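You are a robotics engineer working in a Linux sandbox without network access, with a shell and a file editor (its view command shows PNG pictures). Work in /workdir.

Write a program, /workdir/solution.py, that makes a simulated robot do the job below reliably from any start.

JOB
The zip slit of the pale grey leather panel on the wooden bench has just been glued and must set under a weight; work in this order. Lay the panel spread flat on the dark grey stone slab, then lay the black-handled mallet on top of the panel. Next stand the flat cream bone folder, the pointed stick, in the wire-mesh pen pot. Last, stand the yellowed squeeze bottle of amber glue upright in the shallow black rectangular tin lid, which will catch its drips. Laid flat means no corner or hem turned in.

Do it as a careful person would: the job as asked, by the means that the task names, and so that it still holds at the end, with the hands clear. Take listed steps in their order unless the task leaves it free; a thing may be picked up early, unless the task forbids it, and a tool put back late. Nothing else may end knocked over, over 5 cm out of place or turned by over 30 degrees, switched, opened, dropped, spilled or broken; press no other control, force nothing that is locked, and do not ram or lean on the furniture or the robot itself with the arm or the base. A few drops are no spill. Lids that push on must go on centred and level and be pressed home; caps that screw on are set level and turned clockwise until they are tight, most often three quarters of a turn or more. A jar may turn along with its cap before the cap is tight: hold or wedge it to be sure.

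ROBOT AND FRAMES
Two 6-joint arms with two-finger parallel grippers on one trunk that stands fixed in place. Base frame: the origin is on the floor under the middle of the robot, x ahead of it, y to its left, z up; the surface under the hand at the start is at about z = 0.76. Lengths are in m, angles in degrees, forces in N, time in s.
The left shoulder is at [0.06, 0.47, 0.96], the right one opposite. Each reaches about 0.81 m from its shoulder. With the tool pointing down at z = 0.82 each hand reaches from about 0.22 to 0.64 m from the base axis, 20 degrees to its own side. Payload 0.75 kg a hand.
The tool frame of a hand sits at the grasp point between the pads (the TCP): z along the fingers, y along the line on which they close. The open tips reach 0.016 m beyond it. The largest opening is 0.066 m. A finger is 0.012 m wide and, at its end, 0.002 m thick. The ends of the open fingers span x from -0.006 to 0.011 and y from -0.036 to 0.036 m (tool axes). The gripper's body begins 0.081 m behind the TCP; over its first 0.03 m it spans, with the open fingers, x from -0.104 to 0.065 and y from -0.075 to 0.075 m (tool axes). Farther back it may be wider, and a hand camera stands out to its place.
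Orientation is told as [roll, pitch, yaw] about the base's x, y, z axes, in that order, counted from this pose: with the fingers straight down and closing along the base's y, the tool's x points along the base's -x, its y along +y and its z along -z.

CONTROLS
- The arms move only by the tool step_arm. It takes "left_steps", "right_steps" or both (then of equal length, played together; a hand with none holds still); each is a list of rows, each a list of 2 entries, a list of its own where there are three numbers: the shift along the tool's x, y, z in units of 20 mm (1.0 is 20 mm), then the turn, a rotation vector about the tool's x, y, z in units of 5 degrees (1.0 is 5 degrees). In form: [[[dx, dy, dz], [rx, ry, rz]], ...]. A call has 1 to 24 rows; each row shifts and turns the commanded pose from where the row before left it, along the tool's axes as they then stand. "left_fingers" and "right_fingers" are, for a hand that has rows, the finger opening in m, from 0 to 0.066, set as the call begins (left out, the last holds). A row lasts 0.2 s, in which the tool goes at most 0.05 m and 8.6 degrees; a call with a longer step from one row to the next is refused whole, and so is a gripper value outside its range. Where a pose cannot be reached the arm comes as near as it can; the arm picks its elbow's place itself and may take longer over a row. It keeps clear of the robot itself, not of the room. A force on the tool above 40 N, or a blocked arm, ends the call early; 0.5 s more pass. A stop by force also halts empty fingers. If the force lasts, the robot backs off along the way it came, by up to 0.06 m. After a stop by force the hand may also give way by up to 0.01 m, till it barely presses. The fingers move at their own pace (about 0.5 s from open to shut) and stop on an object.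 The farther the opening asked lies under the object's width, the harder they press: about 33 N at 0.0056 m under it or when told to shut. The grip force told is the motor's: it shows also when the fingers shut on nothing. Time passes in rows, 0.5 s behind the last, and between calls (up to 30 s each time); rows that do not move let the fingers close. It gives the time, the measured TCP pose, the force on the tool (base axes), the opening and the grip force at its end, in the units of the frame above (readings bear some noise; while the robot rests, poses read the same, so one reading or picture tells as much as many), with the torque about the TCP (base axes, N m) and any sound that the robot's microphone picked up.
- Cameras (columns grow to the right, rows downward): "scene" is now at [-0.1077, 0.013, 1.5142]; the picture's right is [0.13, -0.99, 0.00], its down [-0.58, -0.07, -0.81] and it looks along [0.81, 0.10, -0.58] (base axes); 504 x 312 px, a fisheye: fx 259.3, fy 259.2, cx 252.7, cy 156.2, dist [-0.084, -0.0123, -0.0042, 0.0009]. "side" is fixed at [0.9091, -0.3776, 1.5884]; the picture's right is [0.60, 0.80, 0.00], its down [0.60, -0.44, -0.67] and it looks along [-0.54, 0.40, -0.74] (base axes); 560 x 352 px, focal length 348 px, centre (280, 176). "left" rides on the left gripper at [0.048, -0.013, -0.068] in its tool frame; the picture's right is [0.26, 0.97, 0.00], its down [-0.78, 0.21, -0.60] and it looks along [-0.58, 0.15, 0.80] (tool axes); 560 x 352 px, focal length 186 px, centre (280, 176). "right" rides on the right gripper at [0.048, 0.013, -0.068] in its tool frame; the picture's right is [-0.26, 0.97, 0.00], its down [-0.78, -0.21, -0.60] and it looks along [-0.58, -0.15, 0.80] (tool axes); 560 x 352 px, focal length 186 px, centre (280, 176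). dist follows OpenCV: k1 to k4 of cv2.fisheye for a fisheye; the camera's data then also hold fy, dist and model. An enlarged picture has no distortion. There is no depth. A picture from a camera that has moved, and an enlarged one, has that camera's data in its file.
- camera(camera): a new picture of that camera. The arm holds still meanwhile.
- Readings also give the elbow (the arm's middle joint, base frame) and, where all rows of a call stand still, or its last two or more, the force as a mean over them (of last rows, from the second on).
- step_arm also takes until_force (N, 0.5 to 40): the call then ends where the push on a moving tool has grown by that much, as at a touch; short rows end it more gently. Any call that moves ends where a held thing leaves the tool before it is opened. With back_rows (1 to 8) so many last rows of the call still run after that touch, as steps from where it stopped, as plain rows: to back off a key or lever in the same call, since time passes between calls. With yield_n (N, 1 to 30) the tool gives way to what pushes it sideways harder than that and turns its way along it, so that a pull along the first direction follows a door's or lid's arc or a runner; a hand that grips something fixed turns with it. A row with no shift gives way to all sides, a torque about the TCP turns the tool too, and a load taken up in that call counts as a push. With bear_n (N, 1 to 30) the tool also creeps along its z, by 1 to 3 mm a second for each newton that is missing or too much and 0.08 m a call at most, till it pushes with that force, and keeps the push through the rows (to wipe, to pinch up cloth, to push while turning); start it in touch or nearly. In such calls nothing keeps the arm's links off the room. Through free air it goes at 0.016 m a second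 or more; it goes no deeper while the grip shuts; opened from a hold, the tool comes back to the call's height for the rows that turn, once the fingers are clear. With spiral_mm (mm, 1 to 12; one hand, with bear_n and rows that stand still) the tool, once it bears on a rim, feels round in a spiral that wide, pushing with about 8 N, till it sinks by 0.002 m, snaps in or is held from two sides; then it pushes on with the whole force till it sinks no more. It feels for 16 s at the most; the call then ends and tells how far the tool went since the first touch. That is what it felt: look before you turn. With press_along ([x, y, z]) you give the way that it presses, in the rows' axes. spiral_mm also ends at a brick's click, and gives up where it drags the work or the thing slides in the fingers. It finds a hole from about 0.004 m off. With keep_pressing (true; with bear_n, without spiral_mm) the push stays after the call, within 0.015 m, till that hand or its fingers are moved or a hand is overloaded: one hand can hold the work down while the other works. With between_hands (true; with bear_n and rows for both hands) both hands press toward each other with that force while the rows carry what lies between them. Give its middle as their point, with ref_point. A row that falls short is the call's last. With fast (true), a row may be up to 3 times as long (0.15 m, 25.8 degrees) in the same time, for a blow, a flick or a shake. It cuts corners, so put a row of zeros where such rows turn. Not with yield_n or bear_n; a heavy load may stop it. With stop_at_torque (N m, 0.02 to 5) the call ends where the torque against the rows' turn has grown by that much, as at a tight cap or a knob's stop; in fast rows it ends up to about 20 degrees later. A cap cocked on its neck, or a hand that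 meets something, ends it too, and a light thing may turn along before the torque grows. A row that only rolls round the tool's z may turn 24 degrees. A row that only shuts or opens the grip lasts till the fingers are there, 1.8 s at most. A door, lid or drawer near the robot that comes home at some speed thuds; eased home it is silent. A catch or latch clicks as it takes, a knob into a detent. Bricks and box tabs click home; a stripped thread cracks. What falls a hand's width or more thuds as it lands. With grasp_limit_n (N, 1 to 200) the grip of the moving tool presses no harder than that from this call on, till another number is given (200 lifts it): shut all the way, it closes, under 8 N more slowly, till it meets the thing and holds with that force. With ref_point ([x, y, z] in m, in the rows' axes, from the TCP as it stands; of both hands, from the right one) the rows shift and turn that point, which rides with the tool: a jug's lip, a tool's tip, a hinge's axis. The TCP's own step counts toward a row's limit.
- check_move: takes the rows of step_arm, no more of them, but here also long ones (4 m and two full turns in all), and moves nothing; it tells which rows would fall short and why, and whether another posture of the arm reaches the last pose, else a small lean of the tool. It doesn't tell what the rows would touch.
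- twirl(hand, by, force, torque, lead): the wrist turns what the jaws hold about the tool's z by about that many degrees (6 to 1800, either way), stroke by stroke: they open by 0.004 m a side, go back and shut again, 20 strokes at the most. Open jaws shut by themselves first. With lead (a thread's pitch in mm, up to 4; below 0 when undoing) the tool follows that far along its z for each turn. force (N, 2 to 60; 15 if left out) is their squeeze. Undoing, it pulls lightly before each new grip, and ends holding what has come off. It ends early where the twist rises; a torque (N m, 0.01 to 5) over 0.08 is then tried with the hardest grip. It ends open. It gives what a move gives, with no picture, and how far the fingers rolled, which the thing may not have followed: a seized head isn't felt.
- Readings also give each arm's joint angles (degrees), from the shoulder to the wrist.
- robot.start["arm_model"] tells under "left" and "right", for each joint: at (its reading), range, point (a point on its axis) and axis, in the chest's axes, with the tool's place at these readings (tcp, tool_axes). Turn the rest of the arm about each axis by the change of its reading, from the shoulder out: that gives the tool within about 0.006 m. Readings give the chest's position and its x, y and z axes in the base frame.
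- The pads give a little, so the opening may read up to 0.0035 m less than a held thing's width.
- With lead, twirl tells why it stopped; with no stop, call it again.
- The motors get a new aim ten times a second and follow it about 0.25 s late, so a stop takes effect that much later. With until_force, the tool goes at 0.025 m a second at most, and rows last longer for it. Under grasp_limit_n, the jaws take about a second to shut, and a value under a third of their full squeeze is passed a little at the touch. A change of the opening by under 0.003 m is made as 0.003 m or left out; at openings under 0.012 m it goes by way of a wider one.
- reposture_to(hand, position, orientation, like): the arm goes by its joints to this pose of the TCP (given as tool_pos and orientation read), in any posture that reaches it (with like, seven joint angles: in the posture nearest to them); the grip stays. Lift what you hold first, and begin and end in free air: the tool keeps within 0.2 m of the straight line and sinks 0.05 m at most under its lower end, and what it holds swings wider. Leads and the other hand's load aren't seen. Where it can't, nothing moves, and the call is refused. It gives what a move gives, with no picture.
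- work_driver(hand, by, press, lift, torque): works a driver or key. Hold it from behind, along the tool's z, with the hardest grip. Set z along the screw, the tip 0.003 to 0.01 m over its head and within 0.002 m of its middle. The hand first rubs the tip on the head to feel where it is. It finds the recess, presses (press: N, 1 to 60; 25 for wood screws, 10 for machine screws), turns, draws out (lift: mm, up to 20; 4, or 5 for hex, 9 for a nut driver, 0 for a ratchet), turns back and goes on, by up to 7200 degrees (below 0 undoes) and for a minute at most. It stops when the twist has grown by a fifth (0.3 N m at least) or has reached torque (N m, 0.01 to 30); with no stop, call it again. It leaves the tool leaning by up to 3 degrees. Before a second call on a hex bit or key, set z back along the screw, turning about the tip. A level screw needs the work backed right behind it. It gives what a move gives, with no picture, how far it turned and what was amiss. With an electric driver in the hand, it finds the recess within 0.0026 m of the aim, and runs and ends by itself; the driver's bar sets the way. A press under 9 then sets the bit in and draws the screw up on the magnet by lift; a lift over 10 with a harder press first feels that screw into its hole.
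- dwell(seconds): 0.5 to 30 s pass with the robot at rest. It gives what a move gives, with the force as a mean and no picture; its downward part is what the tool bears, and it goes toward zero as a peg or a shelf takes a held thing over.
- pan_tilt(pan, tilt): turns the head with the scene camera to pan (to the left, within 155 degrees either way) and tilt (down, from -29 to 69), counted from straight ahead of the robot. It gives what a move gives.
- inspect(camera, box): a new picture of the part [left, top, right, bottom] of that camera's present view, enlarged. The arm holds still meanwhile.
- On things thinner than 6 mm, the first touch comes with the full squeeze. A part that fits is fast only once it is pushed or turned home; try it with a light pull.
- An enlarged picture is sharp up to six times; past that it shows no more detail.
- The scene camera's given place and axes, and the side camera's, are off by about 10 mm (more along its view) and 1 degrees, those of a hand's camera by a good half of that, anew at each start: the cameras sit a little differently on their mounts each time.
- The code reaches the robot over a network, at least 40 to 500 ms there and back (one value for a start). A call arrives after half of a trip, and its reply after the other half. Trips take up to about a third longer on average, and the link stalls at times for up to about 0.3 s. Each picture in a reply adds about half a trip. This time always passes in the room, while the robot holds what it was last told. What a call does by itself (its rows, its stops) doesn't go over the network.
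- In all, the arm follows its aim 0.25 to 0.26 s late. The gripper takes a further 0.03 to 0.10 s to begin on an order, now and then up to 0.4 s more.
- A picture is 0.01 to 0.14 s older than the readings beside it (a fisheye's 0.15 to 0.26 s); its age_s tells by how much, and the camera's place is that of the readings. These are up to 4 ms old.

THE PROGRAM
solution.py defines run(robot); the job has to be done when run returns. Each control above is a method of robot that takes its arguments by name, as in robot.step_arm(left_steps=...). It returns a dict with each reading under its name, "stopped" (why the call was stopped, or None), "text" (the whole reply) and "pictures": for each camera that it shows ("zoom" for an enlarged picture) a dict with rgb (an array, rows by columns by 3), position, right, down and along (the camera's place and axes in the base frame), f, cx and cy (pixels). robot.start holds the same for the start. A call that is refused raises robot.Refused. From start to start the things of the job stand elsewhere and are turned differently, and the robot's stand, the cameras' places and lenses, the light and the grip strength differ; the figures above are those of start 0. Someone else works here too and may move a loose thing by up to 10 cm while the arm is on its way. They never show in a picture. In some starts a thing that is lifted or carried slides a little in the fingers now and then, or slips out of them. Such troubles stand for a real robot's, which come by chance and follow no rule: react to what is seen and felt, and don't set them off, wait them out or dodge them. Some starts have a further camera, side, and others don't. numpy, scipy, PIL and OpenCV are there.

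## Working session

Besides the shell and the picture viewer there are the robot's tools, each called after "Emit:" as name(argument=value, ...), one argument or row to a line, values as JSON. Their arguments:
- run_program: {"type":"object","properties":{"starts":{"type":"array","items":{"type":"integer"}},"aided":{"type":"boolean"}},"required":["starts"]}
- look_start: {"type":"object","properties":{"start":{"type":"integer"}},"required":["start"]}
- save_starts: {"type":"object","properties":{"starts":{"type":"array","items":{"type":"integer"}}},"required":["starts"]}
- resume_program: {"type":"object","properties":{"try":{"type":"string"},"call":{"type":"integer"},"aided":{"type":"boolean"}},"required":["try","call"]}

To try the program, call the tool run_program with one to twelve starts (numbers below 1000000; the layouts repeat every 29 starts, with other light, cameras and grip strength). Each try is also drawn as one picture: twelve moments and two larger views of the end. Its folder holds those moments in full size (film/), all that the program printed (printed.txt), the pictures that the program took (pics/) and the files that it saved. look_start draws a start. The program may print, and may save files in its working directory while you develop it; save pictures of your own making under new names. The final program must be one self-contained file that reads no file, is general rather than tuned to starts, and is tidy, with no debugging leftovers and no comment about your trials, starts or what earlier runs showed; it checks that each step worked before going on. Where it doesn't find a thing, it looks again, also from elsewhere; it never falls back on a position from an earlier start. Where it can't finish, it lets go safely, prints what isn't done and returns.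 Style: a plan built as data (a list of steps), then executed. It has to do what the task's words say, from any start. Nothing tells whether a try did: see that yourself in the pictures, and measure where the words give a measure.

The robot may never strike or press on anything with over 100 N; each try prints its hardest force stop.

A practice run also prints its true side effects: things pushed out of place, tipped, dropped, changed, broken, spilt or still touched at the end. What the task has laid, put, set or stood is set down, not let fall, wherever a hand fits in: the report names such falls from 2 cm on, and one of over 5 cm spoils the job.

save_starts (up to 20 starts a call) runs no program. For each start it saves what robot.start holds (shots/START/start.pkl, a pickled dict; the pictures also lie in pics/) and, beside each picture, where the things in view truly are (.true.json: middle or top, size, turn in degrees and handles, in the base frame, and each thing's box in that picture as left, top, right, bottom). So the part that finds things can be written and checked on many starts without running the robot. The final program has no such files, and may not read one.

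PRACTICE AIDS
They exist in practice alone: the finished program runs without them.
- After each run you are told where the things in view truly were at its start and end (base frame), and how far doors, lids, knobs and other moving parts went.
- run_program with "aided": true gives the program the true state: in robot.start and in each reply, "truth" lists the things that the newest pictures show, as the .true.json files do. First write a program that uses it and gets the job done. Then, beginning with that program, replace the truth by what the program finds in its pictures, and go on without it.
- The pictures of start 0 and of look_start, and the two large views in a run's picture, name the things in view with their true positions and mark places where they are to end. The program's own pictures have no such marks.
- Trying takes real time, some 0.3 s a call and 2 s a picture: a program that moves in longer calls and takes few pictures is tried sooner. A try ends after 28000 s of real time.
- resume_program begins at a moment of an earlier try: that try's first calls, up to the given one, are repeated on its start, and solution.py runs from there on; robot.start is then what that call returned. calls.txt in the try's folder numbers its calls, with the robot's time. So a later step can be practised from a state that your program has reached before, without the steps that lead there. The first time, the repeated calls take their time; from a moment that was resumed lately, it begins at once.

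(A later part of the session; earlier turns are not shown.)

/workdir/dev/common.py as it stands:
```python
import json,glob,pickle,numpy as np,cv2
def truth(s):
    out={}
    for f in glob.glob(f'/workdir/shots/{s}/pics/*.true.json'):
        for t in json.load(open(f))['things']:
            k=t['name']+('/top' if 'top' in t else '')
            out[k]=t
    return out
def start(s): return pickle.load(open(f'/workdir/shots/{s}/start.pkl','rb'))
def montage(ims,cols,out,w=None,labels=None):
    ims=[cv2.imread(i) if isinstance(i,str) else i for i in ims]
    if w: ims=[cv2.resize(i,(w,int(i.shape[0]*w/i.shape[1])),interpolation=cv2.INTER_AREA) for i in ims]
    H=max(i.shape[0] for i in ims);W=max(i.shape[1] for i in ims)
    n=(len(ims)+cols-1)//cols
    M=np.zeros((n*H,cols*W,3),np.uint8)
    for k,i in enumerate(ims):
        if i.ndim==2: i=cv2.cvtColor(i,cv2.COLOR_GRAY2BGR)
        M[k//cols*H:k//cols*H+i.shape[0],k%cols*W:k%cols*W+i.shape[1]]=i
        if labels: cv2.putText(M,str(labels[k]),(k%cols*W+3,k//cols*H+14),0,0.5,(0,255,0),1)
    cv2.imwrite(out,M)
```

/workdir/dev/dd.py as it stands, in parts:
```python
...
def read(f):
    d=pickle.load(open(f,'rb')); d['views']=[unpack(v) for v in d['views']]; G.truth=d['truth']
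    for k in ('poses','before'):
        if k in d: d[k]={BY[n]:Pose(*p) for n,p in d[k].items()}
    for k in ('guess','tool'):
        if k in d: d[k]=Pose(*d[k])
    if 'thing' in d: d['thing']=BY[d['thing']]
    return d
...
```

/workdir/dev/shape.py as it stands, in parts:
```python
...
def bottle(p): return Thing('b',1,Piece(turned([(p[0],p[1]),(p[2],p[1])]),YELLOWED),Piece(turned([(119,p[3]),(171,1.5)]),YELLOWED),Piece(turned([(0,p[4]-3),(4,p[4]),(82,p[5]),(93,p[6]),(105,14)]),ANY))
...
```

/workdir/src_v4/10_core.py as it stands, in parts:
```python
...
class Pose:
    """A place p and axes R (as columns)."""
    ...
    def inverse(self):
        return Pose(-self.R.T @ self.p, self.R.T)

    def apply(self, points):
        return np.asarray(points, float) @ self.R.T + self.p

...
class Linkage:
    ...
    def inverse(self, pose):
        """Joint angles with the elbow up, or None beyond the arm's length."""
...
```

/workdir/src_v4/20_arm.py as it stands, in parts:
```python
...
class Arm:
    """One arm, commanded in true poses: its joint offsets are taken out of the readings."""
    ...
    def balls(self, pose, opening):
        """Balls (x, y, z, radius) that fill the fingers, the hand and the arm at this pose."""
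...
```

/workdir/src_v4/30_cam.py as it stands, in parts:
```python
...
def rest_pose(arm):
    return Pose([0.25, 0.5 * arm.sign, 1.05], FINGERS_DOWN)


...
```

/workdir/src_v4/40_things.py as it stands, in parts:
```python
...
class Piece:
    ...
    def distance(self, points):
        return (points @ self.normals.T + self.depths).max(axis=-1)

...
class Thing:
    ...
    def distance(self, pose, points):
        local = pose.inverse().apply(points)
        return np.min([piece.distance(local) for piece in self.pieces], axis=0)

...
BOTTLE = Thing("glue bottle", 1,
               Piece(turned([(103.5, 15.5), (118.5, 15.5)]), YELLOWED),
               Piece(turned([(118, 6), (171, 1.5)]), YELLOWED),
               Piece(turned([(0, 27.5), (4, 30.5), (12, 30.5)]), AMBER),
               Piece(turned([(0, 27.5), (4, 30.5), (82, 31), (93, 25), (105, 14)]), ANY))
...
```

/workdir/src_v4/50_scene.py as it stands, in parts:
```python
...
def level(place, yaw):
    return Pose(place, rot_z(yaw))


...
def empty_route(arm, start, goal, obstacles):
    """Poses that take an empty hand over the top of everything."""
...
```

```bash
cd /workdir && tail -22 runs/040_start136/calls.txt; cat > /tmp/x.py <<'EOF'
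exec(open('/workdir/dev/dd.py').read())
class Fake:
    def __init__(s,st): s.start=st
a=Arm(Fake(start(20)),'right')
d=read(sorted(glob.glob('/workdir/runs/040_start136/d*bottle.pkl'))[-1])
P=Pose(np.array([449.3,-279.7,894.6])/1000,d['tool'].R); obs=d['poses']; obs[BOTTLE]=level([.470,-.332,.764],0)
print(P.R)
for p in [P]+empty_route(a,P,rest_pose(a),obs):
    b=a.balls(p,.056); dd=BOTTLE.distance(obs[BOTTLE],b[:,:3])-b[:,3]
    print(1000*p.p,round(1000*dd.min(),1),1000*p.inverse().apply(b[dd.argmin(),:3]),a.linkage.inverse(p))
EOF
python /tmp/x.py
```

```text
217 215.3 s inspect
218 215.4 s inspect
219 221.6 s step_arm
220 222.8 s step_arm
221 222.8 s inspect
222 222.9 s camera
223 223.1 s inspect
224 223.2 s camera
225 224.5 s step_arm
226 225.9 s step_arm
227 227.4 s step_arm
228 230.1 s step_arm
229 231.4 s step_arm
230 235.5 s step_arm
231 235.5 s inspect
232 235.6 s inspect
233 235.7 s inspect
234 235.8 s inspect
235 235.9 s inspect
236 236.0 s inspect
237 236.1 s inspect
238 236.2 s inspect
[[-0.1  0.9  0.4]
 [ 0.3  0.4 -0.9]
 [-0.9  0.  -0.3]]
[ 449.3 -279.7  894.6] 33.8 [ -2. -31.  11.] [ 49.4  41.5  87.  -59.9  96.7 134.7]
[ 449.3 -279.7  917.3] 33.8 [ -2. -31.  11.] [ 49.4  38.9  86.9 -60.2  98.1 132.3]
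[ 449.3 -279.7  940. ] 47.6 [  4.5 -33.5  -1.5] [ 49.4  36.4  86.4 -60.6  99.5 129.7]
[ 435.1 -295.4  947.9] 36.8 [-2. 31. 11.] [ 49.3  28.9  95.1 -58.8  93.8 126.8]
[ 420.8 -311.2  955.7] 29.1 [-2. 31. 11.] [ 48.9  21.5 102.6 -56.9  88.5 122.7]
[ 406.6 -326.9  963.6] 32.4 [-2. 31. 11.] [ 48.1  14.2 109.1 -54.8  83.6 117.5]
[ 392.4 -342.6  971.4] 45.4 [-2. 31. 11.] [ 46.8   7.1 114.5 -52.3  79.3 110.9]
[ 378.1 -358.4  979.3] 62.6 [-3.2 32.2  4.8] [ 45.    0.  119.  -49.   75.6 103. ]
[ 363.9 -374.1  987.1] 81.0 [ -8.   37.5 -20. ] [ 42.4  -6.8 122.5 -44.8  72.7  93.7]
[ 349.7 -389.9  995. ] 92.8 [ 2. 31. 11.] [ 39.1 -13.2 125.  -39.7  70.7  82.9]
[ 335.4 -405.6 1002.9] 105.6 [-2. 31. 11.] [ 34.7 -19.  126.6 -33.7  69.9  70.9]
[ 321.2 -421.3 1010.7] 123.3 [-4.5 33.5 -1.5] [ 29.3 -24.  127.3 -27.   70.2  57.8]
[ 306.9 -437.1 1018.6] 140.9 [ -7.  36. -14.] [ 22.8 -27.9 127.2 -20.1  72.   44. ]
[ 292.7 -452.8 1026.4] 159.5 [-10.   38.2 -29.2] [ 15.3 -30.7 126.4 -13.4  75.1  30. ]
[ 278.5 -468.5 1034.3] 177.2 [-12.   38.9 -38.4] [  7.2 -32.2 125.   -7.5  79.4  16.2]
[ 264.2 -484.3 1042.1] 195.5 [-14.   39.6 -47.6] [ -1.1 -32.5 123.3  -3.   84.8   3.1]
[ 250. -500. 1050.] 201.0 [ -92.    0. -118.] [ -9.  -31.8 121.2  -0.   90.7  -9. ]
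[ 250. -500. 1050.] 201.0 [ -92.    0. -118.] [ -9.  -31.8 121.2   0.   90.7  -9. ]
```

```bash
cd /workdir && cat > solution.py <<'EOF'
def run(robot):
    r=robot.camera(camera='scene')
    print(robot.start['right_tool_pos'],robot.start['right_gripper_width'],[(t['name'],t['centre'],t['tilt']) for t in r['truth'] if t['name'] in ('used glue bottle','lift-off lid of the ink pad') and 'centre' in t])
EOF
```

```text
(no output)
```

Emit:
resume_program(
  try="040_start136",
  call=228,
  aided=true,
)

```text
start 136: the program ran to its end; ended at 230 s after 1 calls; force stops 0; side effects: glue bottle nozzle is still touched; picture: runs/041_start136/film.png
truly, at the start (base frame, m): bag panel in work middle [0.33, -0.317, 0.761], its own corners [[0.241, -0.234, 0.761], [0.272, -0.423, 0.762], [0.403, -0.402, 0.761], [0.372, -0.213, 0.761]], 100% lying open; granite slab top [0.339, -0.082, 0.789], turned -171.0 degrees; two-faced mallet middle [0.588, -0.421, 0.772], turned -4.0 degrees; blunt bone folder middle [0.377, 0.2, 0.763], turned -92.0 degrees; pen pot top [0.465, 0.116, 0.764], turned -102.0 degrees; used glue bottle middle [0.578, 0.022, 0.819], turned 142.0 degrees; ink pad lid top [0.465, -0.33, 0.764], turned -90.0 degrees; granite slab middle [0.339, -0.082, 0.775], turned -171.0 degrees; pen pot middle [0.465, 0.116, 0.809], turned -102.0 degrees; nozzle cap of the used glue bottle middle [0.578, 0.022, 0.898], turned 142.0 degrees; lift-off lid of the ink pad middle [0.465, -0.33, 0.765], turned -90.0 degrees
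truly, at the end (base frame, m): bag panel in work middle [0.346, -0.081, 0.791], its own corners [[0.259, 0.002, 0.798], [0.286, -0.187, 0.791], [0.417, -0.167, 0.791], [0.388, 0.023, 0.791]], 100% lying open; granite slab top [0.339, -0.082, 0.789], turned -171.0 degrees; two-faced mallet middle [0.327, -0.113, 0.803], turned -11.0 degrees; blunt bone folder middle [0.492, 0.108, 0.838], turned 159.0 degrees; pen pot top [0.467, 0.116, 0.764], turned -102.0 degrees; used glue bottle middle [0.478, -0.324, 0.824], turned 39.0 degrees; ink pad lid top [0.476, -0.329, 0.764], turned -91.0 degrees; nozzle cap of the used glue bottle middle [0.475, -0.325, 0.902], turned 39.0 degrees; lift-off lid of the ink pad middle [0.476, -0.329, 0.765], turned -91.0 degrees; granite slab middle [0.339, -0.082, 0.775], turned -171.0 degrees; pen pot middle [0.467, 0.116, 0.809], turned -102.0 degrees
truly, parts that move: drying fan vanes turns from 0 (shut) to 180 (open) degrees: 0 at the start, 0 to 0 on the way, 0 at the end
[0.4634, -0.3273, 0.8822] 0.0561 [('used glue bottle', [0.478, -0.324, 0.824], 3), ('lift-off lid of the ink pad', [0.476, -0.329, 0.765], 0)]
```

Emit:
resume_program(
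  try="040_start136",
  call=229,
  aided=true,
)

```text
start 136: the program ran to its end; ended at 232 s after 1 calls; force stops 0; side effects: none; picture: runs/042_start136/film.png
truly, at the start (base frame, m): bag panel in work middle [0.33, -0.317, 0.761], its own corners [[0.241, -0.234, 0.761], [0.272, -0.423, 0.762], [0.403, -0.402, 0.761], [0.372, -0.213, 0.761]], 100% lying open; granite slab top [0.339, -0.082, 0.789], turned -171.0 degrees; two-faced mallet middle [0.588, -0.421, 0.772], turned -4.0 degrees; blunt bone folder middle [0.377, 0.2, 0.763], turned -92.0 degrees; pen pot top [0.465, 0.116, 0.764], turned -102.0 degrees; used glue bottle middle [0.578, 0.022, 0.819], turned 142.0 degrees; ink pad lid top [0.465, -0.33, 0.764], turned -90.0 degrees; granite slab middle [0.339, -0.082, 0.775], turned -171.0 degrees; pen pot middle [0.465, 0.116, 0.809], turned -102.0 degrees; nozzle cap of the used glue bottle middle [0.578, 0.022, 0.898], turned 142.0 degrees; lift-off lid of the ink pad middle [0.465, -0.33, 0.765], turned -90.0 degrees
truly, at the end (base frame, m): bag panel in work middle [0.346, -0.081, 0.791], its own corners [[0.259, 0.002, 0.798], [0.286, -0.187, 0.791], [0.417, -0.167, 0.791], [0.388, 0.023, 0.791]], 100% lying open; granite slab top [0.339, -0.082, 0.789], turned -171.0 degrees; two-faced mallet middle [0.327, -0.113, 0.803], turned -11.0 degrees; blunt bone folder middle [0.492, 0.108, 0.838], turned 159.0 degrees; pen pot top [0.467, 0.116, 0.764], turned -102.0 degrees; used glue bottle middle [0.481, -0.323, 0.823], turned 39.0 degrees; ink pad lid top [0.476, -0.329, 0.764], turned -91.0 degrees; nozzle cap of the used glue bottle middle [0.481, -0.323, 0.901], turned 39.0 degrees; lift-off lid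 of the ink pad middle [0.476, -0.329, 0.765], turned -91.0 degrees; granite slab middle [0.339, -0.082, 0.775], turned -171.0 degrees; pen pot middle [0.467, 0.116, 0.809], turned -102.0 degrees
[0.4463, -0.2819, 0.8967] 0.0561 [('used glue bottle', [0.481, -0.323, 0.823], 0), ('lift-off lid of the ink pad', [0.476, -0.329, 0.765], 0)]
```

```bash
cd /workdir && ls src && cat src/*.py > solution.py && wc solution.py && python -c "import ast;ast.parse(open('solution.py').read())" && diff <(cat src_v4/*.py) solution.py && echo same
```

```text
10_core.py
20_arm.py
30_cam.py
40_things.py
50_scene.py
60_job.py
 1748  9202 79149 solution.py
same
```

```bash
cd /workdir && cat src/*.py | sed -n 1,620p
```

```text
"""Weights a glued leather panel on a slab, then puts the bone folder and the glue bottle away.

The arms and cameras are first calibrated against each other on the grain of the bench. Each thing
is then found by fitting its shape to the edges in the pictures. PLAN, at the end of this file,
lists the steps; each is tried till a fresh look shows that it is done.
"""

from collections import namedtuple
from heapq import heappop, heappush
from itertools import islice, product

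import cv2
import numpy as np
from scipy.ndimage import gaussian_filter1d
from scipy.optimize import least_squares
from scipy.spatial import ConvexHull
from scipy.spatial.transform import Rotation

BENCH_Z = 0.76
UP = np.array([0.0, 0.0, 1.0])
FINGERS_DOWN = np.diag([-1.0, 1.0, -1.0])
FULL_OPEN = 0.066
TIP_REACH = 0.0155
PAD_DEPTH = 0.009
STILL = [[0.0, 0.0, 0.0], [0.0, 0.0, 0.0]]


class Failed(Exception):
    """A step did not work."""


class Moved(Failed):
    """A thing is not where it was last seen."""


# ---------------------------------------------------------------- geometry

def first(pair):
    return pair[0]


def vec(*values):
    return np.array(values, float)


def unit(v):
    return v / np.linalg.norm(v)


def heading(degrees):
    return vec(np.cos(np.radians(degrees)), np.sin(np.radians(degrees)), 0)


def bearing(v):
    return float(np.degrees(np.arctan2(v[1], v[0])))


def wrap(degrees, period=360):
    return (degrees + period / 2) % period - period / 2


def rot_x(degrees):
    c, s, _ = heading(degrees)
    return np.array([[1, 0, 0], [0, c, -s], [0, s, c]])


def rot_y(degrees):
    c, s, _ = heading(degrees)
    return np.array([[c, 0, s], [0, 1, 0], [-s, 0, c]])


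def rot_z(degrees):
    c, s, _ = heading(degrees)
    return np.array([[c, -s, 0], [s, c, 0], [0, 0, 1]])


def rot_about(turn):
    return Rotation.from_rotvec(turn, degrees=True).as_matrix()


def turn_of(matrix):
    return Rotation.from_matrix(matrix).as_rotvec(degrees=True)


class Pose:
    """A place p and axes R (as columns)."""

    def __init__(self, p, R=None):
        self.p = np.array(p, float)
        self.R = np.eye(3) if R is None else R

    def __mul__(self, other):
        return Pose(self.p + self.R @ other.p, self.R @ other.R)

    def inverse(self):
        return Pose(-self.R.T @ self.p, self.R.T)

    def apply(self, points):
        return np.asarray(points, float) @ self.R.T + self.p

    def shifted(self, shift):
        return Pose(self.p + shift, self.R)

    def backed(self, distance):
        return self.shifted(-distance * self.R[:, 2])

    def at_height(self, z):
        return Pose([self.p[0], self.p[1], z], self.R)

    def toward(self, other, share):
        turn = turn_of(self.R.T @ other.R)
        return Pose(self.p + share * (other.p - self.p), self.R @ rot_about(share * turn))

    def gap(self, other):
        """Distance (m) and angle (degrees) to another pose."""
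        return np.linalg.norm(other.p - self.p), np.linalg.norm(turn_of(self.R.T @ other.R))


# ---------------------------------------------------------------- arms

class Linkage:
    """Closed-form kinematics of one arm: waist, shoulder, elbow and a three-joint wrist."""

    MOVING = [0, 1, 3, 4, 5, 6]

    def __init__(self, model, chest):
        points = np.array(model["point"]) + chest
        mirror = np.sign(model["axis"][0][2])
        self.signs = vec(mirror, 1, 1, mirror, 1, mirror)
        self.limits = np.array(model["range"])[self.MOVING]
        self.shoulder = points[1]
        upper = points[3] - points[1]
        self.upper = np.linalg.norm(upper)
        self.fore = np.linalg.norm(points[5] - points[3])
        self.hand = np.linalg.norm(np.array(model["tcp"]) + chest - points[5])
        outward = upper @ heading(mirror * model["at"][0])
        self.crook = np.degrees(np.arctan2(outward, upper[2])) - model["at"][1]

    def elbow(self, q):
        return self.shoulder + self.upper * (rot_z(q[0]) @ rot_y(q[1] + self.crook))[:, 2]

    def wrist(self, q):
        return self.elbow(q) + self.fore * (rot_z(q[0]) @ rot_y(q[1] + q[2]))[:, 2]

    def forward(self, q):
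        R = rot_z(q[0]) @ rot_y(q[1] + q[2]) @ rot_z(q[3]) @ rot_y(q[4]) @ rot_z(q[5])
        return Pose(self.wrist(q) + self.hand * R[:, 2], R)

    def inverse(self, pose):
        """Joint angles with the elbow up, or None beyond the arm's length."""
        wrist = pose.p - self.hand * pose.R[:, 2] - self.shoulder
        cosine = (wrist @ wrist - self.upper ** 2 - self.fore ** 2) / (2 * self.upper * self.fore)
        if abs(cosine) > 1:
            return None
        bend = np.arccos(cosine)
        lean = np.arctan2(np.hypot(wrist[0], wrist[1]), wrist[2])
        lean -= np.arctan2(self.fore * np.sin(bend), self.upper + self.fore * cosine)
        waist = bearing(wrist)
        M = (rot_z(waist) @ rot_y(np.degrees(lean + bend))).T @ pose.R
        return vec(waist, np.degrees(lean) - self.crook, np.degrees(bend) + self.crook,
                   bearing(M[:, 2]), np.degrees(np.arccos(np.clip(M[2, 2], -1, 1))),
                   bearing([-M[2, 0], M[2, 1]]))


STRETCHED = 62  # below this elbow reading the arm counts as nearly straight


def rod(start, end, count):
    """A row of balls between two, each given as x, y, z and radius in mm."""
    return np.linspace(start, end, count) / 1000


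# Half a finger, from the face of its pad, and the gripper's body, in the tool's axes
FINGER_BALLS = np.vstack([rod((2, 3, 11, 4), (7, 8, -14, 8), 5),
                          rod((8, 9.5, -20, 9.5), (18, 13, -66, 13), 6)])
BODY_BALLS = np.vstack([rod((-22, -58, -90, 18), (-22, 58, -90, 18), 8),
                        rod((12, -58, -90, 18), (12, 58, -90, 18), 8),
                        rod((52, -13, -84, 16), (52, 13, -84, 16), 3),
                        rod((-92, 0, -118, 32), (-45, 0, -118, 32), 3),
                        rod((0, 0, -120, 40), (0, 0, -200, 40), 4)])


def rows_between(start, end, least=0):
    count = int(max(least, *np.divide(start.gap(end), (0.048, 8.4)))) + 1
    stops = [start.toward(end, share) for share in np.linspace(0, 1, count + 1)]
    changes = [before.inverse() * after for before, after in zip(stops, stops[1:])]
    return [[(change.p / 0.02).tolist(), (turn_of(change.R) / 5).tolist()] for change in changes]


class Arm:
    """One arm, commanded in true poses: its joint offsets are taken out of the readings."""

    def __init__(self, robot, side):
        self.robot, self.side = robot, side
        self.sign = 1 if side == "left" else -1
        self.linkage = Linkage(robot.start["arm_model"][side], robot.start["chest position"])
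        self.offsets = np.zeros(6)
        self.mount_error = np.zeros(6)
        self.ways = np.zeros(6)
        self.misses = []
        self.note(robot.start)

    def note(self, reply):
        def reading(name):
            return reply[f"{self.side}_{name}"]

        angles = Rotation.from_euler("xyz", reading("orientation"), degrees=True)
        self.read = Pose(reading("tool_pos"), angles.as_matrix() @ FINGERS_DOWN)
        self.read_joints = self.linkage.inverse(self.read)
        if self.read_joints is None:
            told = np.array(reading("joint angles"))
            self.read_joints = told[Linkage.MOVING] * self.linkage.signs
        self.opening = reading("gripper_width")
        self.squeeze = reading("grip_force")
        self.force = np.array(reading("ft_force"))

    @property
    def pose(self):
        return self.linkage.forward(self.read_joints + self.offsets)

    @property
    def holding(self):
        return self.opening > 0.0008 and self.squeeze > 2

    def reach(self, pose):
        return np.linalg.norm((pose.p - self.linkage.shoulder)[:2])

    def leeway(self, pose):
        """Degrees left to a joint's limit or a straight elbow or wrist; below 0 out of reach."""
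        q = self.linkage.inverse(pose)
        if q is None:
            return -np.inf
        q = q - self.offsets
        low, high = self.linkage.limits.T
        return min(*np.minimum(q - low, high - q) * (1, 3, 1, 1, 1, 0.5), q[2] - 18, q[4] - 5)

    def balls(self, pose, opening):
        """Balls (x, y, z, radius) that fill the fingers, the hand and the arm at this pose."""
        finger = FINGER_BALLS + (0, opening / 2, 0, 0)
        hand = np.vstack([finger * (x, y, 1, 1) for x in (-1, 1) for y in (-1, 1)] + [BODY_BALLS])
        hand[:, :3] = pose.apply(hand[:, :3])
        q = self.linkage.inverse(pose)
        if q is None:
            return hand
        elbow, shoulder = vec(*self.linkage.elbow(q), 0.05), vec(*self.linkage.shoulder, 0.05)
        return np.vstack([hand, np.linspace(hand[-1], elbow, 8), np.linspace(elbow, shoulder, 8)])

    def swing(self, start, goal, step=0.04, turn=7.0):
        """Poses from start to goal with all joints turning evenly, or None if out of range."""
        if self.leeway(goal) < 0:
            return None
        ends = [self.linkage.inverse(pose) for pose in (start, goal)]
        samples = [self.linkage.forward(q) for q in np.linspace(*ends, 9)]
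        gaps = np.array([a.gap(b) for a, b in zip(samples, samples[1:])]) / (step, turn)
        count = int(8 * gaps.max()) + 1
        return [self.linkage.forward(q) for q in np.linspace(*ends, count + 1)[1:]]

    def line(self, start, goal, step=0.04, turn=7.0, bulge=0.0, margin=0):
        """Poses along a straight or bulging way to the goal, or None if the arm can't follow."""
        short = turn_of(start.R.T @ goal.R)
        angle = np.linalg.norm(short)
        ways = [short] if angle < 30 else [short, short * (angle - 360) / angle]
        length = np.linalg.norm(goal.p - start.p + 3 * bulge)
        for way in ways:
            count = int(max(length / step, np.linalg.norm(way) / turn)) + 1
            poses = [Pose(start.p + s * (goal.p - start.p) + 4 * s * (1 - s) * bulge,
                          start.R @ rot_about(s * way))
                     for s in np.linspace(0, 1, count + 1)[1:]]
            if all(self.leeway(pose) > margin for pose in poses):
                joints = [self.linkage.inverse(pose) for pose in poses]
                if np.all(abs(np.diff(joints, axis=0)) < 60):
                    return poses
        return None

    def staggered(self, poses):
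        """The same way, but with shoulder and elbow taking turns where the arm is nearly straight.

        There the friction of both, turning against each other, would read as a hard push.
        """
        path = []
        for start, end in zip([self.pose] + poses, poses):
            ends = np.array([self.linkage.inverse(start), self.linkage.inverse(end)])
            shoulder, elbow = (ends[1] - ends[0])[1:3]
            limit = STRETCHED if elbow > 0 else STRETCHED - 12
            if shoulder * elbow > 0 or abs(elbow) < 2 or ends[:, 2].min() > limit:
                path.append(end)
                continue
            marks, joints = np.linspace(*ends, int(abs(shoulder) / 4) + 2), []
            for before, after in zip(marks, marks[1:]):
                corner = (before + after) / 2
                corner[1:3] = np.minimum(before, after)[1:3]
                joints += [*np.linspace(before, corner, 4)[1:], *np.linspace(corner, after, 4)[1:]]
            for index, q in enumerate(joints, 1):
                axes = start.toward(end, index / len(joints)).R
                path.append(Pose(self.linkage.wrist(q), axes).backed(-self.linkage.hand))
        return path

    def rows_through(self, poses):
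        """Rows along these poses.

        A joint that turns back is led by most of its friction's slack, and the shoulder raises
        a load slowly where it is far out.
        """
        rows, last, before, lead = [], self.read, self.read_joints, np.zeros(6)
        for pose in self.staggered(poses):
            q = self.linkage.inverse(pose) - self.offsets
            ways = np.sign(q - before) * (abs(q - before) > 0.05)
            if q[2] < STRETCHED and ways[1] * ways[2] == 0:
                ways[1:3] = ways[1] + ways[2]
            ways = np.where(ways, ways, self.ways)
            reach = self.reach(pose.backed(self.linkage.hand))
            lead += (ways - self.ways) * vec(0.08, 2.1 * reach, 1.1 * reach, 0.1, 0.25, 0.1)
            aim = self.linkage.forward(q + lead)
            hoist = (before[1] - q[1]) / np.interp(self.reach(pose), (0.45, 0.62), (4, 1))
            rows += rows_between(last, aim, self.holding * hoist)
            last, before, self.ways = aim, q, ways
        return rows

    def play(self, rows, opening=None, **options):
        """Runs the rows; gives the reason if they were stopped."""
        if opening is not None:
            options[f"{self.side}_fingers"] = opening
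        for at in range(0, len(rows), 24):
            options[f"{self.side}_steps"] = rows[at:at + 24]
            reply = self.robot.step_arm(**options)
            self.note(reply)
            if reply["stopped"]:
                self.ways = np.zeros(6)
                return reply["stopped"]
        return None

    def follow(self, poses, **options):
        """Goes along the poses. A nearly straight arm may be stopped by friction: it goes on."""
        for _ in range(4):
            stopped = self.play(self.rows_through(poses), **options)
            if not stopped:
                return
            if "force" not in stopped or self.read_joints[2] > STRETCHED + 8:
                break
            gaps = [np.dot(self.pose.gap(pose), (1, 0.003)) for pose in poses]
            poses = poses[np.argmin(gaps):]
        raise Failed(stopped.split(";")[0])

    def move(self, goal, step=0.04, turn=7.0, **options):
        poses = self.line(self.pose, goal, step, turn, margin=-5)
        if poses is None:
            raise Failed(f"the {self.side} hand cannot reach {goal.p.round(3)}")
        self.follow(poses, **options)

    def press(self, force):
        """Bears down with this force, evenly on both fingertips."""
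        for _ in range(10):
            tilt = np.degrees(self.pose.R[2, 1])
            if abs(tilt) < 0.12 and self.force[2] > force - 2:
                break
            sink = np.clip((force - self.force[2]) / 2500, -0.003, 0.005)
            self.play([[(-sink / 0.02 * self.pose.R[2]).tolist(), [1.3 * tilt / 5, 0, 0]]])

    def fingers(self, opening, **options):
        return self.play([STILL] * 5, opening, **options)

    def check_hold(self, thing):
        if not self.holding:
            raise Failed(f"the {thing.name} is not in the {self.side} hand")


def move_both(arms, goals):
    lines = [arm.line(arm.pose, goal) or arm.swing(arm.pose, goal) or []
             for arm, goal in zip(arms, goals)]
    rows = [arm.rows_through(line) for arm, line in zip(arms, lines)]
    count = max(map(len, rows))
    rows = [r + [STILL] * (count - len(r)) for r in rows]
    for at in range(0, count, 24):
        reply = arms[0].robot.step_arm(
            **{f"{arm.side}_steps": r[at:at + 24] for arm, r in zip(arms, rows)})
        for arm in arms:
            arm.note(reply)


# ---------------------------------------------------------------- cameras

def log_colours(rgb, blur):
    """Lightness, warmth and green tint of each pixel."""
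    logs = np.log(cv2.GaussianBlur(rgb.astype(np.float32), (0, 0), blur) + 8)
    return logs @ np.float32([[1 / 3, 1, -0.5], [1 / 3, 0, 1], [1 / 3, -1, -0.5]])


def bare_wood(rgb):
    light, warm, tint = np.moveaxis(log_colours(rgb, 1.0), 2, 0)
    likely = (warm > 0.25) & (light > 4.0)
    if not likely.any():
        return likely
    light0, warm0, tint0 = (np.median(v[likely]) for v in (light, warm, tint))
    return (abs(warm - warm0) < 0.3 * warm0) & (abs(tint - tint0) < 0.07) & (light > light0 - 0.6)


class View:
    """A picture with the pose of its pinhole camera and the balls that the arms then filled."""

    def __init__(self, rgb, pose, f, centre):
        self.rgb, self.pose, self.told = rgb, pose, pose
        self.K = np.array([[f, 0, centre[0]], [0, f, centre[1]], [0, 0, 1]])
        self.arm_balls = np.zeros((0, 4))
        self.colours = None

    @classmethod
    def of(cls, picture):
        axes = np.column_stack([picture["right"], picture["down"], picture["along"]])
        pose = Pose(picture["position"], Rotation.from_matrix(axes).as_matrix())
        return cls(picture["rgb"], pose, picture["f"], (picture["cx"], picture["cy"]))

    def project(self, points):
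        local = (np.asarray(points) - self.pose.p) @ self.pose.R
        return local[..., :2] / np.maximum(local[..., 2:], 1e-3) * self.K[0, 0] + self.K[:2, 2]

    def rays(self, pixels):
        """Directions of these pixels in the camera's own axes."""
        flat = (np.asarray(pixels, float) - self.K[:2, 2]) / self.K[0, 0]
        return np.concatenate([flat, np.ones_like(flat[..., :1])], axis=-1)

    def colours_at(self, points):
        """Lightness, warmth and tint, counted from those of the wood, at a table of points."""
        if self.colours is None:
            self.colours = log_colours(self.rgb, 0.7)
            wood = bare_wood(self.rgb)
            self.colours -= np.median(self.colours[wood], axis=0) if wood.any() else 0
        if not points.size:
            return np.zeros(points.shape)
        return cv2.remap(self.colours, np.float32(self.project(points)), None, cv2.INTER_LINEAR,
                         borderMode=cv2.BORDER_REPLICATE)

    def shows(self, points):
        """Which of the points are in the picture and not behind an arm."""
        pixels = self.project(points)
        inside = np.all((pixels > 4) & (pixels < vec(*self.rgb.shape[1::-1]) - 5), axis=1)
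        middles, radii = self.arm_balls[:, :3] - self.pose.p, self.arm_balls[:, 3] + 0.002
        ways = points - self.pose.p
        ranges = np.linalg.norm(ways, axis=1)[:, None]
        along = ways / ranges @ middles.T
        pierced = np.sum(middles ** 2, axis=1) - along ** 2 < radii ** 2
        return inside & ~np.any(pierced & (along > radii) & (along < ranges + radii), axis=1)


def hit_plane(camera, rays, z):
    ways = rays @ camera.R.T
    return camera.p + ways * (z - camera.p[2]) / ways[..., 2:]


def nudged(pose, error):
    """The pose shifted by error[:3] (mm) and turned by error[3:] (degrees) in its own axes."""
    return pose * Pose(error[:3] / 1000, rot_about(error[3:]))


class Grid:
    """The raster of a top view of the bench, 1 mm a cell; rows run along x, columns along y."""

    ORIGIN = vec(0.15, -0.65)
    CELL = 0.001
    SHAPE = (800, 1300)

    @classmethod
    def places(cls, cells, z=BENCH_Z):
        xy = np.asarray(cells, float)[..., ::-1] * cls.CELL + cls.ORIGIN
        return np.concatenate([xy, np.full_like(xy[..., :1], z)], axis=-1)

    @classmethod
    def cells(cls, places):
        return ((np.asarray(places)[..., :2] - cls.ORIGIN) / cls.CELL)[..., ::-1]

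    @classmethod
    def within(cls, place, radius):
        middle = tuple(int(v) for v in cls.cells(place))
        return cv2.circle(np.zeros(cls.SHAPE, np.uint8), middle, int(radius / cls.CELL), 1, -1) > 0

    @classmethod
    def warp(cls, view, image, z=BENCH_Z):
        corner = vec(*cls.ORIGIN, z) - view.pose.p
        to_picture = view.K @ view.pose.R.T @ np.column_stack(
            [[0, cls.CELL, 0], [cls.CELL, 0, 0], corner])
        return cv2.warpPerspective(image, to_picture, cls.SHAPE[::-1],
                                   flags=cv2.INTER_LINEAR | cv2.WARP_INVERSE_MAP)

    @classmethod
    def mosaic(cls, views):
        """Pictures taken from one place, joined into one that looks straight down."""
        total = np.zeros(cls.SHAPE + (3,), np.float32)
        weights = np.full(cls.SHAPE + (1,), 1e-6, np.float32)
        for view in views:
            ramps = [np.minimum(np.arange(n), np.arange(n)[::-1]) for n in view.rgb.shape[:2]]
            weight = cls.warp(view, np.minimum.outer(*ramps).astype(np.float32))[..., None]
            total += weight * cls.warp(view, view.rgb)
            weights += weight
        eye = views[0].pose.p
        joined = View(total / weights, Pose(eye, rot_z(-90) @ FINGERS_DOWN),
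                      (eye[2] - BENCH_Z) / cls.CELL, cls.cells(eye))
        joined.arm_balls = views[0].arm_balls
        return joined


class Eyes:
    """Takes pictures and gives them their cameras' true poses."""

    def __init__(self, robot, arms):
        self.robot, self.arms = robot, arms
        self.head_error = np.zeros(6)
        robot.pan_tilt(pan=0, tilt=50)
        robot.dwell(seconds=0.5)
        self.fisheye = robot.camera(camera="scene")["pictures"]["scene"]

    def view_of(self, picture):
        view = View.of(picture)
        view.arm_balls = np.vstack([arm.balls(arm.pose, arm.opening) for arm in self.arms])
        return view

    def head(self, place, radius):
        """An enlarged picture from the head of what lies within radius of a place."""
        lens = self.fisheye
        x, y, z = View.of(lens).pose.inverse().apply(place)
        angle = np.arctan2(np.hypot(x, y), z)
        bent = angle * np.polyval([*lens["dist"][::-1], 1], angle ** 2)
        middle = vec(lens["cx"], lens["cy"]) + lens["f"] * bent * unit(vec(x, y) + 1e-9)
        half = max(lens["f"] * radius / np.linalg.norm([x, y, z]), 36)
        middle = np.clip(middle, half, vec(*lens["rgb"].shape[1::-1]) - half)
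        box = [int(round(v)) for v in (*(middle - half), *(middle + half))]
        view = self.view_of(self.robot.inspect(camera="scene", box=box)["pictures"]["zoom"])
        view.pose = nudged(view.told, self.head_error)
        return view

    def survey(self):
        """Enlarged pictures that together cover the part of the bench within reach."""
        spots = [(0.32, y) for y in (-0.42, -0.14, 0.14, 0.42)]
        spots += [(0.64, y) for y in (-0.46, -0.15, 0.15, 0.46)]
        return [self.head(vec(x, y, BENCH_Z), 0.18) for x, y in spots]

    def hand(self, arm):
        view = self.view_of(self.robot.camera(camera=arm.side)["pictures"][arm.side])
        view.mount, view.joints = arm.read.inverse() * view.told, arm.read_joints
        view.pose = arm.pose * nudged(view.mount, arm.mount_error)
        return view


# ---------------------------------------------------------------- self-calibration

def wood_grain(top_view):
    """The fine pattern of the bare bench in a top view, and where it is seen."""
    seen = cv2.erode(bare_wood(top_view).astype(np.float32), np.ones((7, 7), np.uint8))
    grey = np.log(top_view.astype(np.float32).mean(axis=2) + 10) * seen

    def smooth(sigma):
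        weight = np.maximum(cv2.GaussianBlur(seen, (0, 0), sigma), 1e-3)
        return cv2.GaussianBlur(grey, (0, 0), sigma) / weight

    grain = (smooth(1.3) - smooth(4)) * seen
    scale = 1.3 * abs(grain).sum() / (seen.sum() + 1) + 1e-9
    return np.clip(grain / scale, -2.5, 2.5).astype(np.float32), seen


def match_grain(view, reference):
    """Pixels of a hand's picture and the cells of the head's top view with the same grain."""
    half = 20
    for search, slack in ((70, 3.0), (10, 1.5)):
        grain, seen = wood_grain(Grid.warp(view, view.rgb))
        below = Grid.cells(view.pose.p)
        reach = 1.5 * (view.pose.p[2] - BENCH_Z) / Grid.CELL
        pairs = []
        for row in range(half, Grid.SHAPE[0] - half, 30):
            for col in range(half, Grid.SHAPE[1] - half, 30):
                window = np.s_[row - half:row + half + 1, col - half:col + half + 1]
                if np.hypot(*(below - (col, row))) > reach or seen[window].mean() < 0.7:
                    continue
                top, left = max(row - half - search, 0), max(col - half - search, 0)
                around = reference[top:row + half + search + 1, left:col + half + search + 1]
                score = cv2.matchTemplate(around, grain[window], cv2.TM_CCORR)
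                _, peak, _, (x, y) = cv2.minMaxLoc(score)
                inside = 0 < x < score.shape[1] - 1 and 0 < y < score.shape[0] - 1
                if inside and peak > 0.2 * np.sum(grain[window] ** 2):
                    pairs.append((col, row, left + half + x + peak_shift(*score[y, x - 1:x + 2]),
                                  top + half + y + peak_shift(*score[y - 1:y + 2, x])))
        if len(pairs) < 15:
            return None
        own, found = np.hsplit(np.array(pairs, float), 2)
        agree = cv2.findHomography(own, found, cv2.RANSAC, slack, maxIters=5000)[1].ravel() > 0
        if agree.sum() < 15:
            return None
        pixels, places = view.project(Grid.places(own[agree])), Grid.places(found[agree])
        rays = view.rays(pixels)
        fit = least_squares(
            lambda e: 1000 * (hit_plane(nudged(view.pose, e), rays, BENCH_Z) - places).ravel(),
            np.zeros(6), loss="soft_l1")
        view.pose = nudged(view.pose, fit.x)
    return rays, places


def peak_shift(before, at, after):
    return 0.5 * (before - after) / np.minimum(before + after - 2 * at, -1e-9)


def rest_pose(arm):
    return Pose([0.25, 0.5 * arm.sign, 1.05], FINGERS_DOWN)


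# x, y (to the hand's own side), yaw, pitch and roll of the poses from which the hands look
CALIBRATION_POSES = [(0.40, 0.33, 0, 15, -30), (0.30, 0.18, 0, -30, 0), (0.50, 0.18, 45, 15, -30),
                     (0.48, 0.21, -120, 15, -15), (0.45, 0.30, -120, -30, 15)]


def calibrate(arms, eyes):
    """Finds joint offsets and camera errors that make all cameras agree on the bench's grain."""
    move_both(arms, [rest_pose(arm) for arm in arms])
    views = eyes.survey()
    head = views[0]
    reference, _ = wood_grain(Grid.mosaic(views).rgb)
    sightings = []
    for x, y, yaw, pitch, roll in CALIBRATION_POSES:
        move_both(arms, [Pose([x, y * arm.sign, 1.0], rot_y(pitch) @ rot_x(roll * arm.sign)
                              @ rot_z(yaw * arm.sign) @ FINGERS_DOWN) for arm in arms])
        move_both(arms, [arm.pose for arm in arms])
        for index, arm in enumerate(arms):
            view = eyes.hand(arm)
            match = match_grain(view, reference)
```

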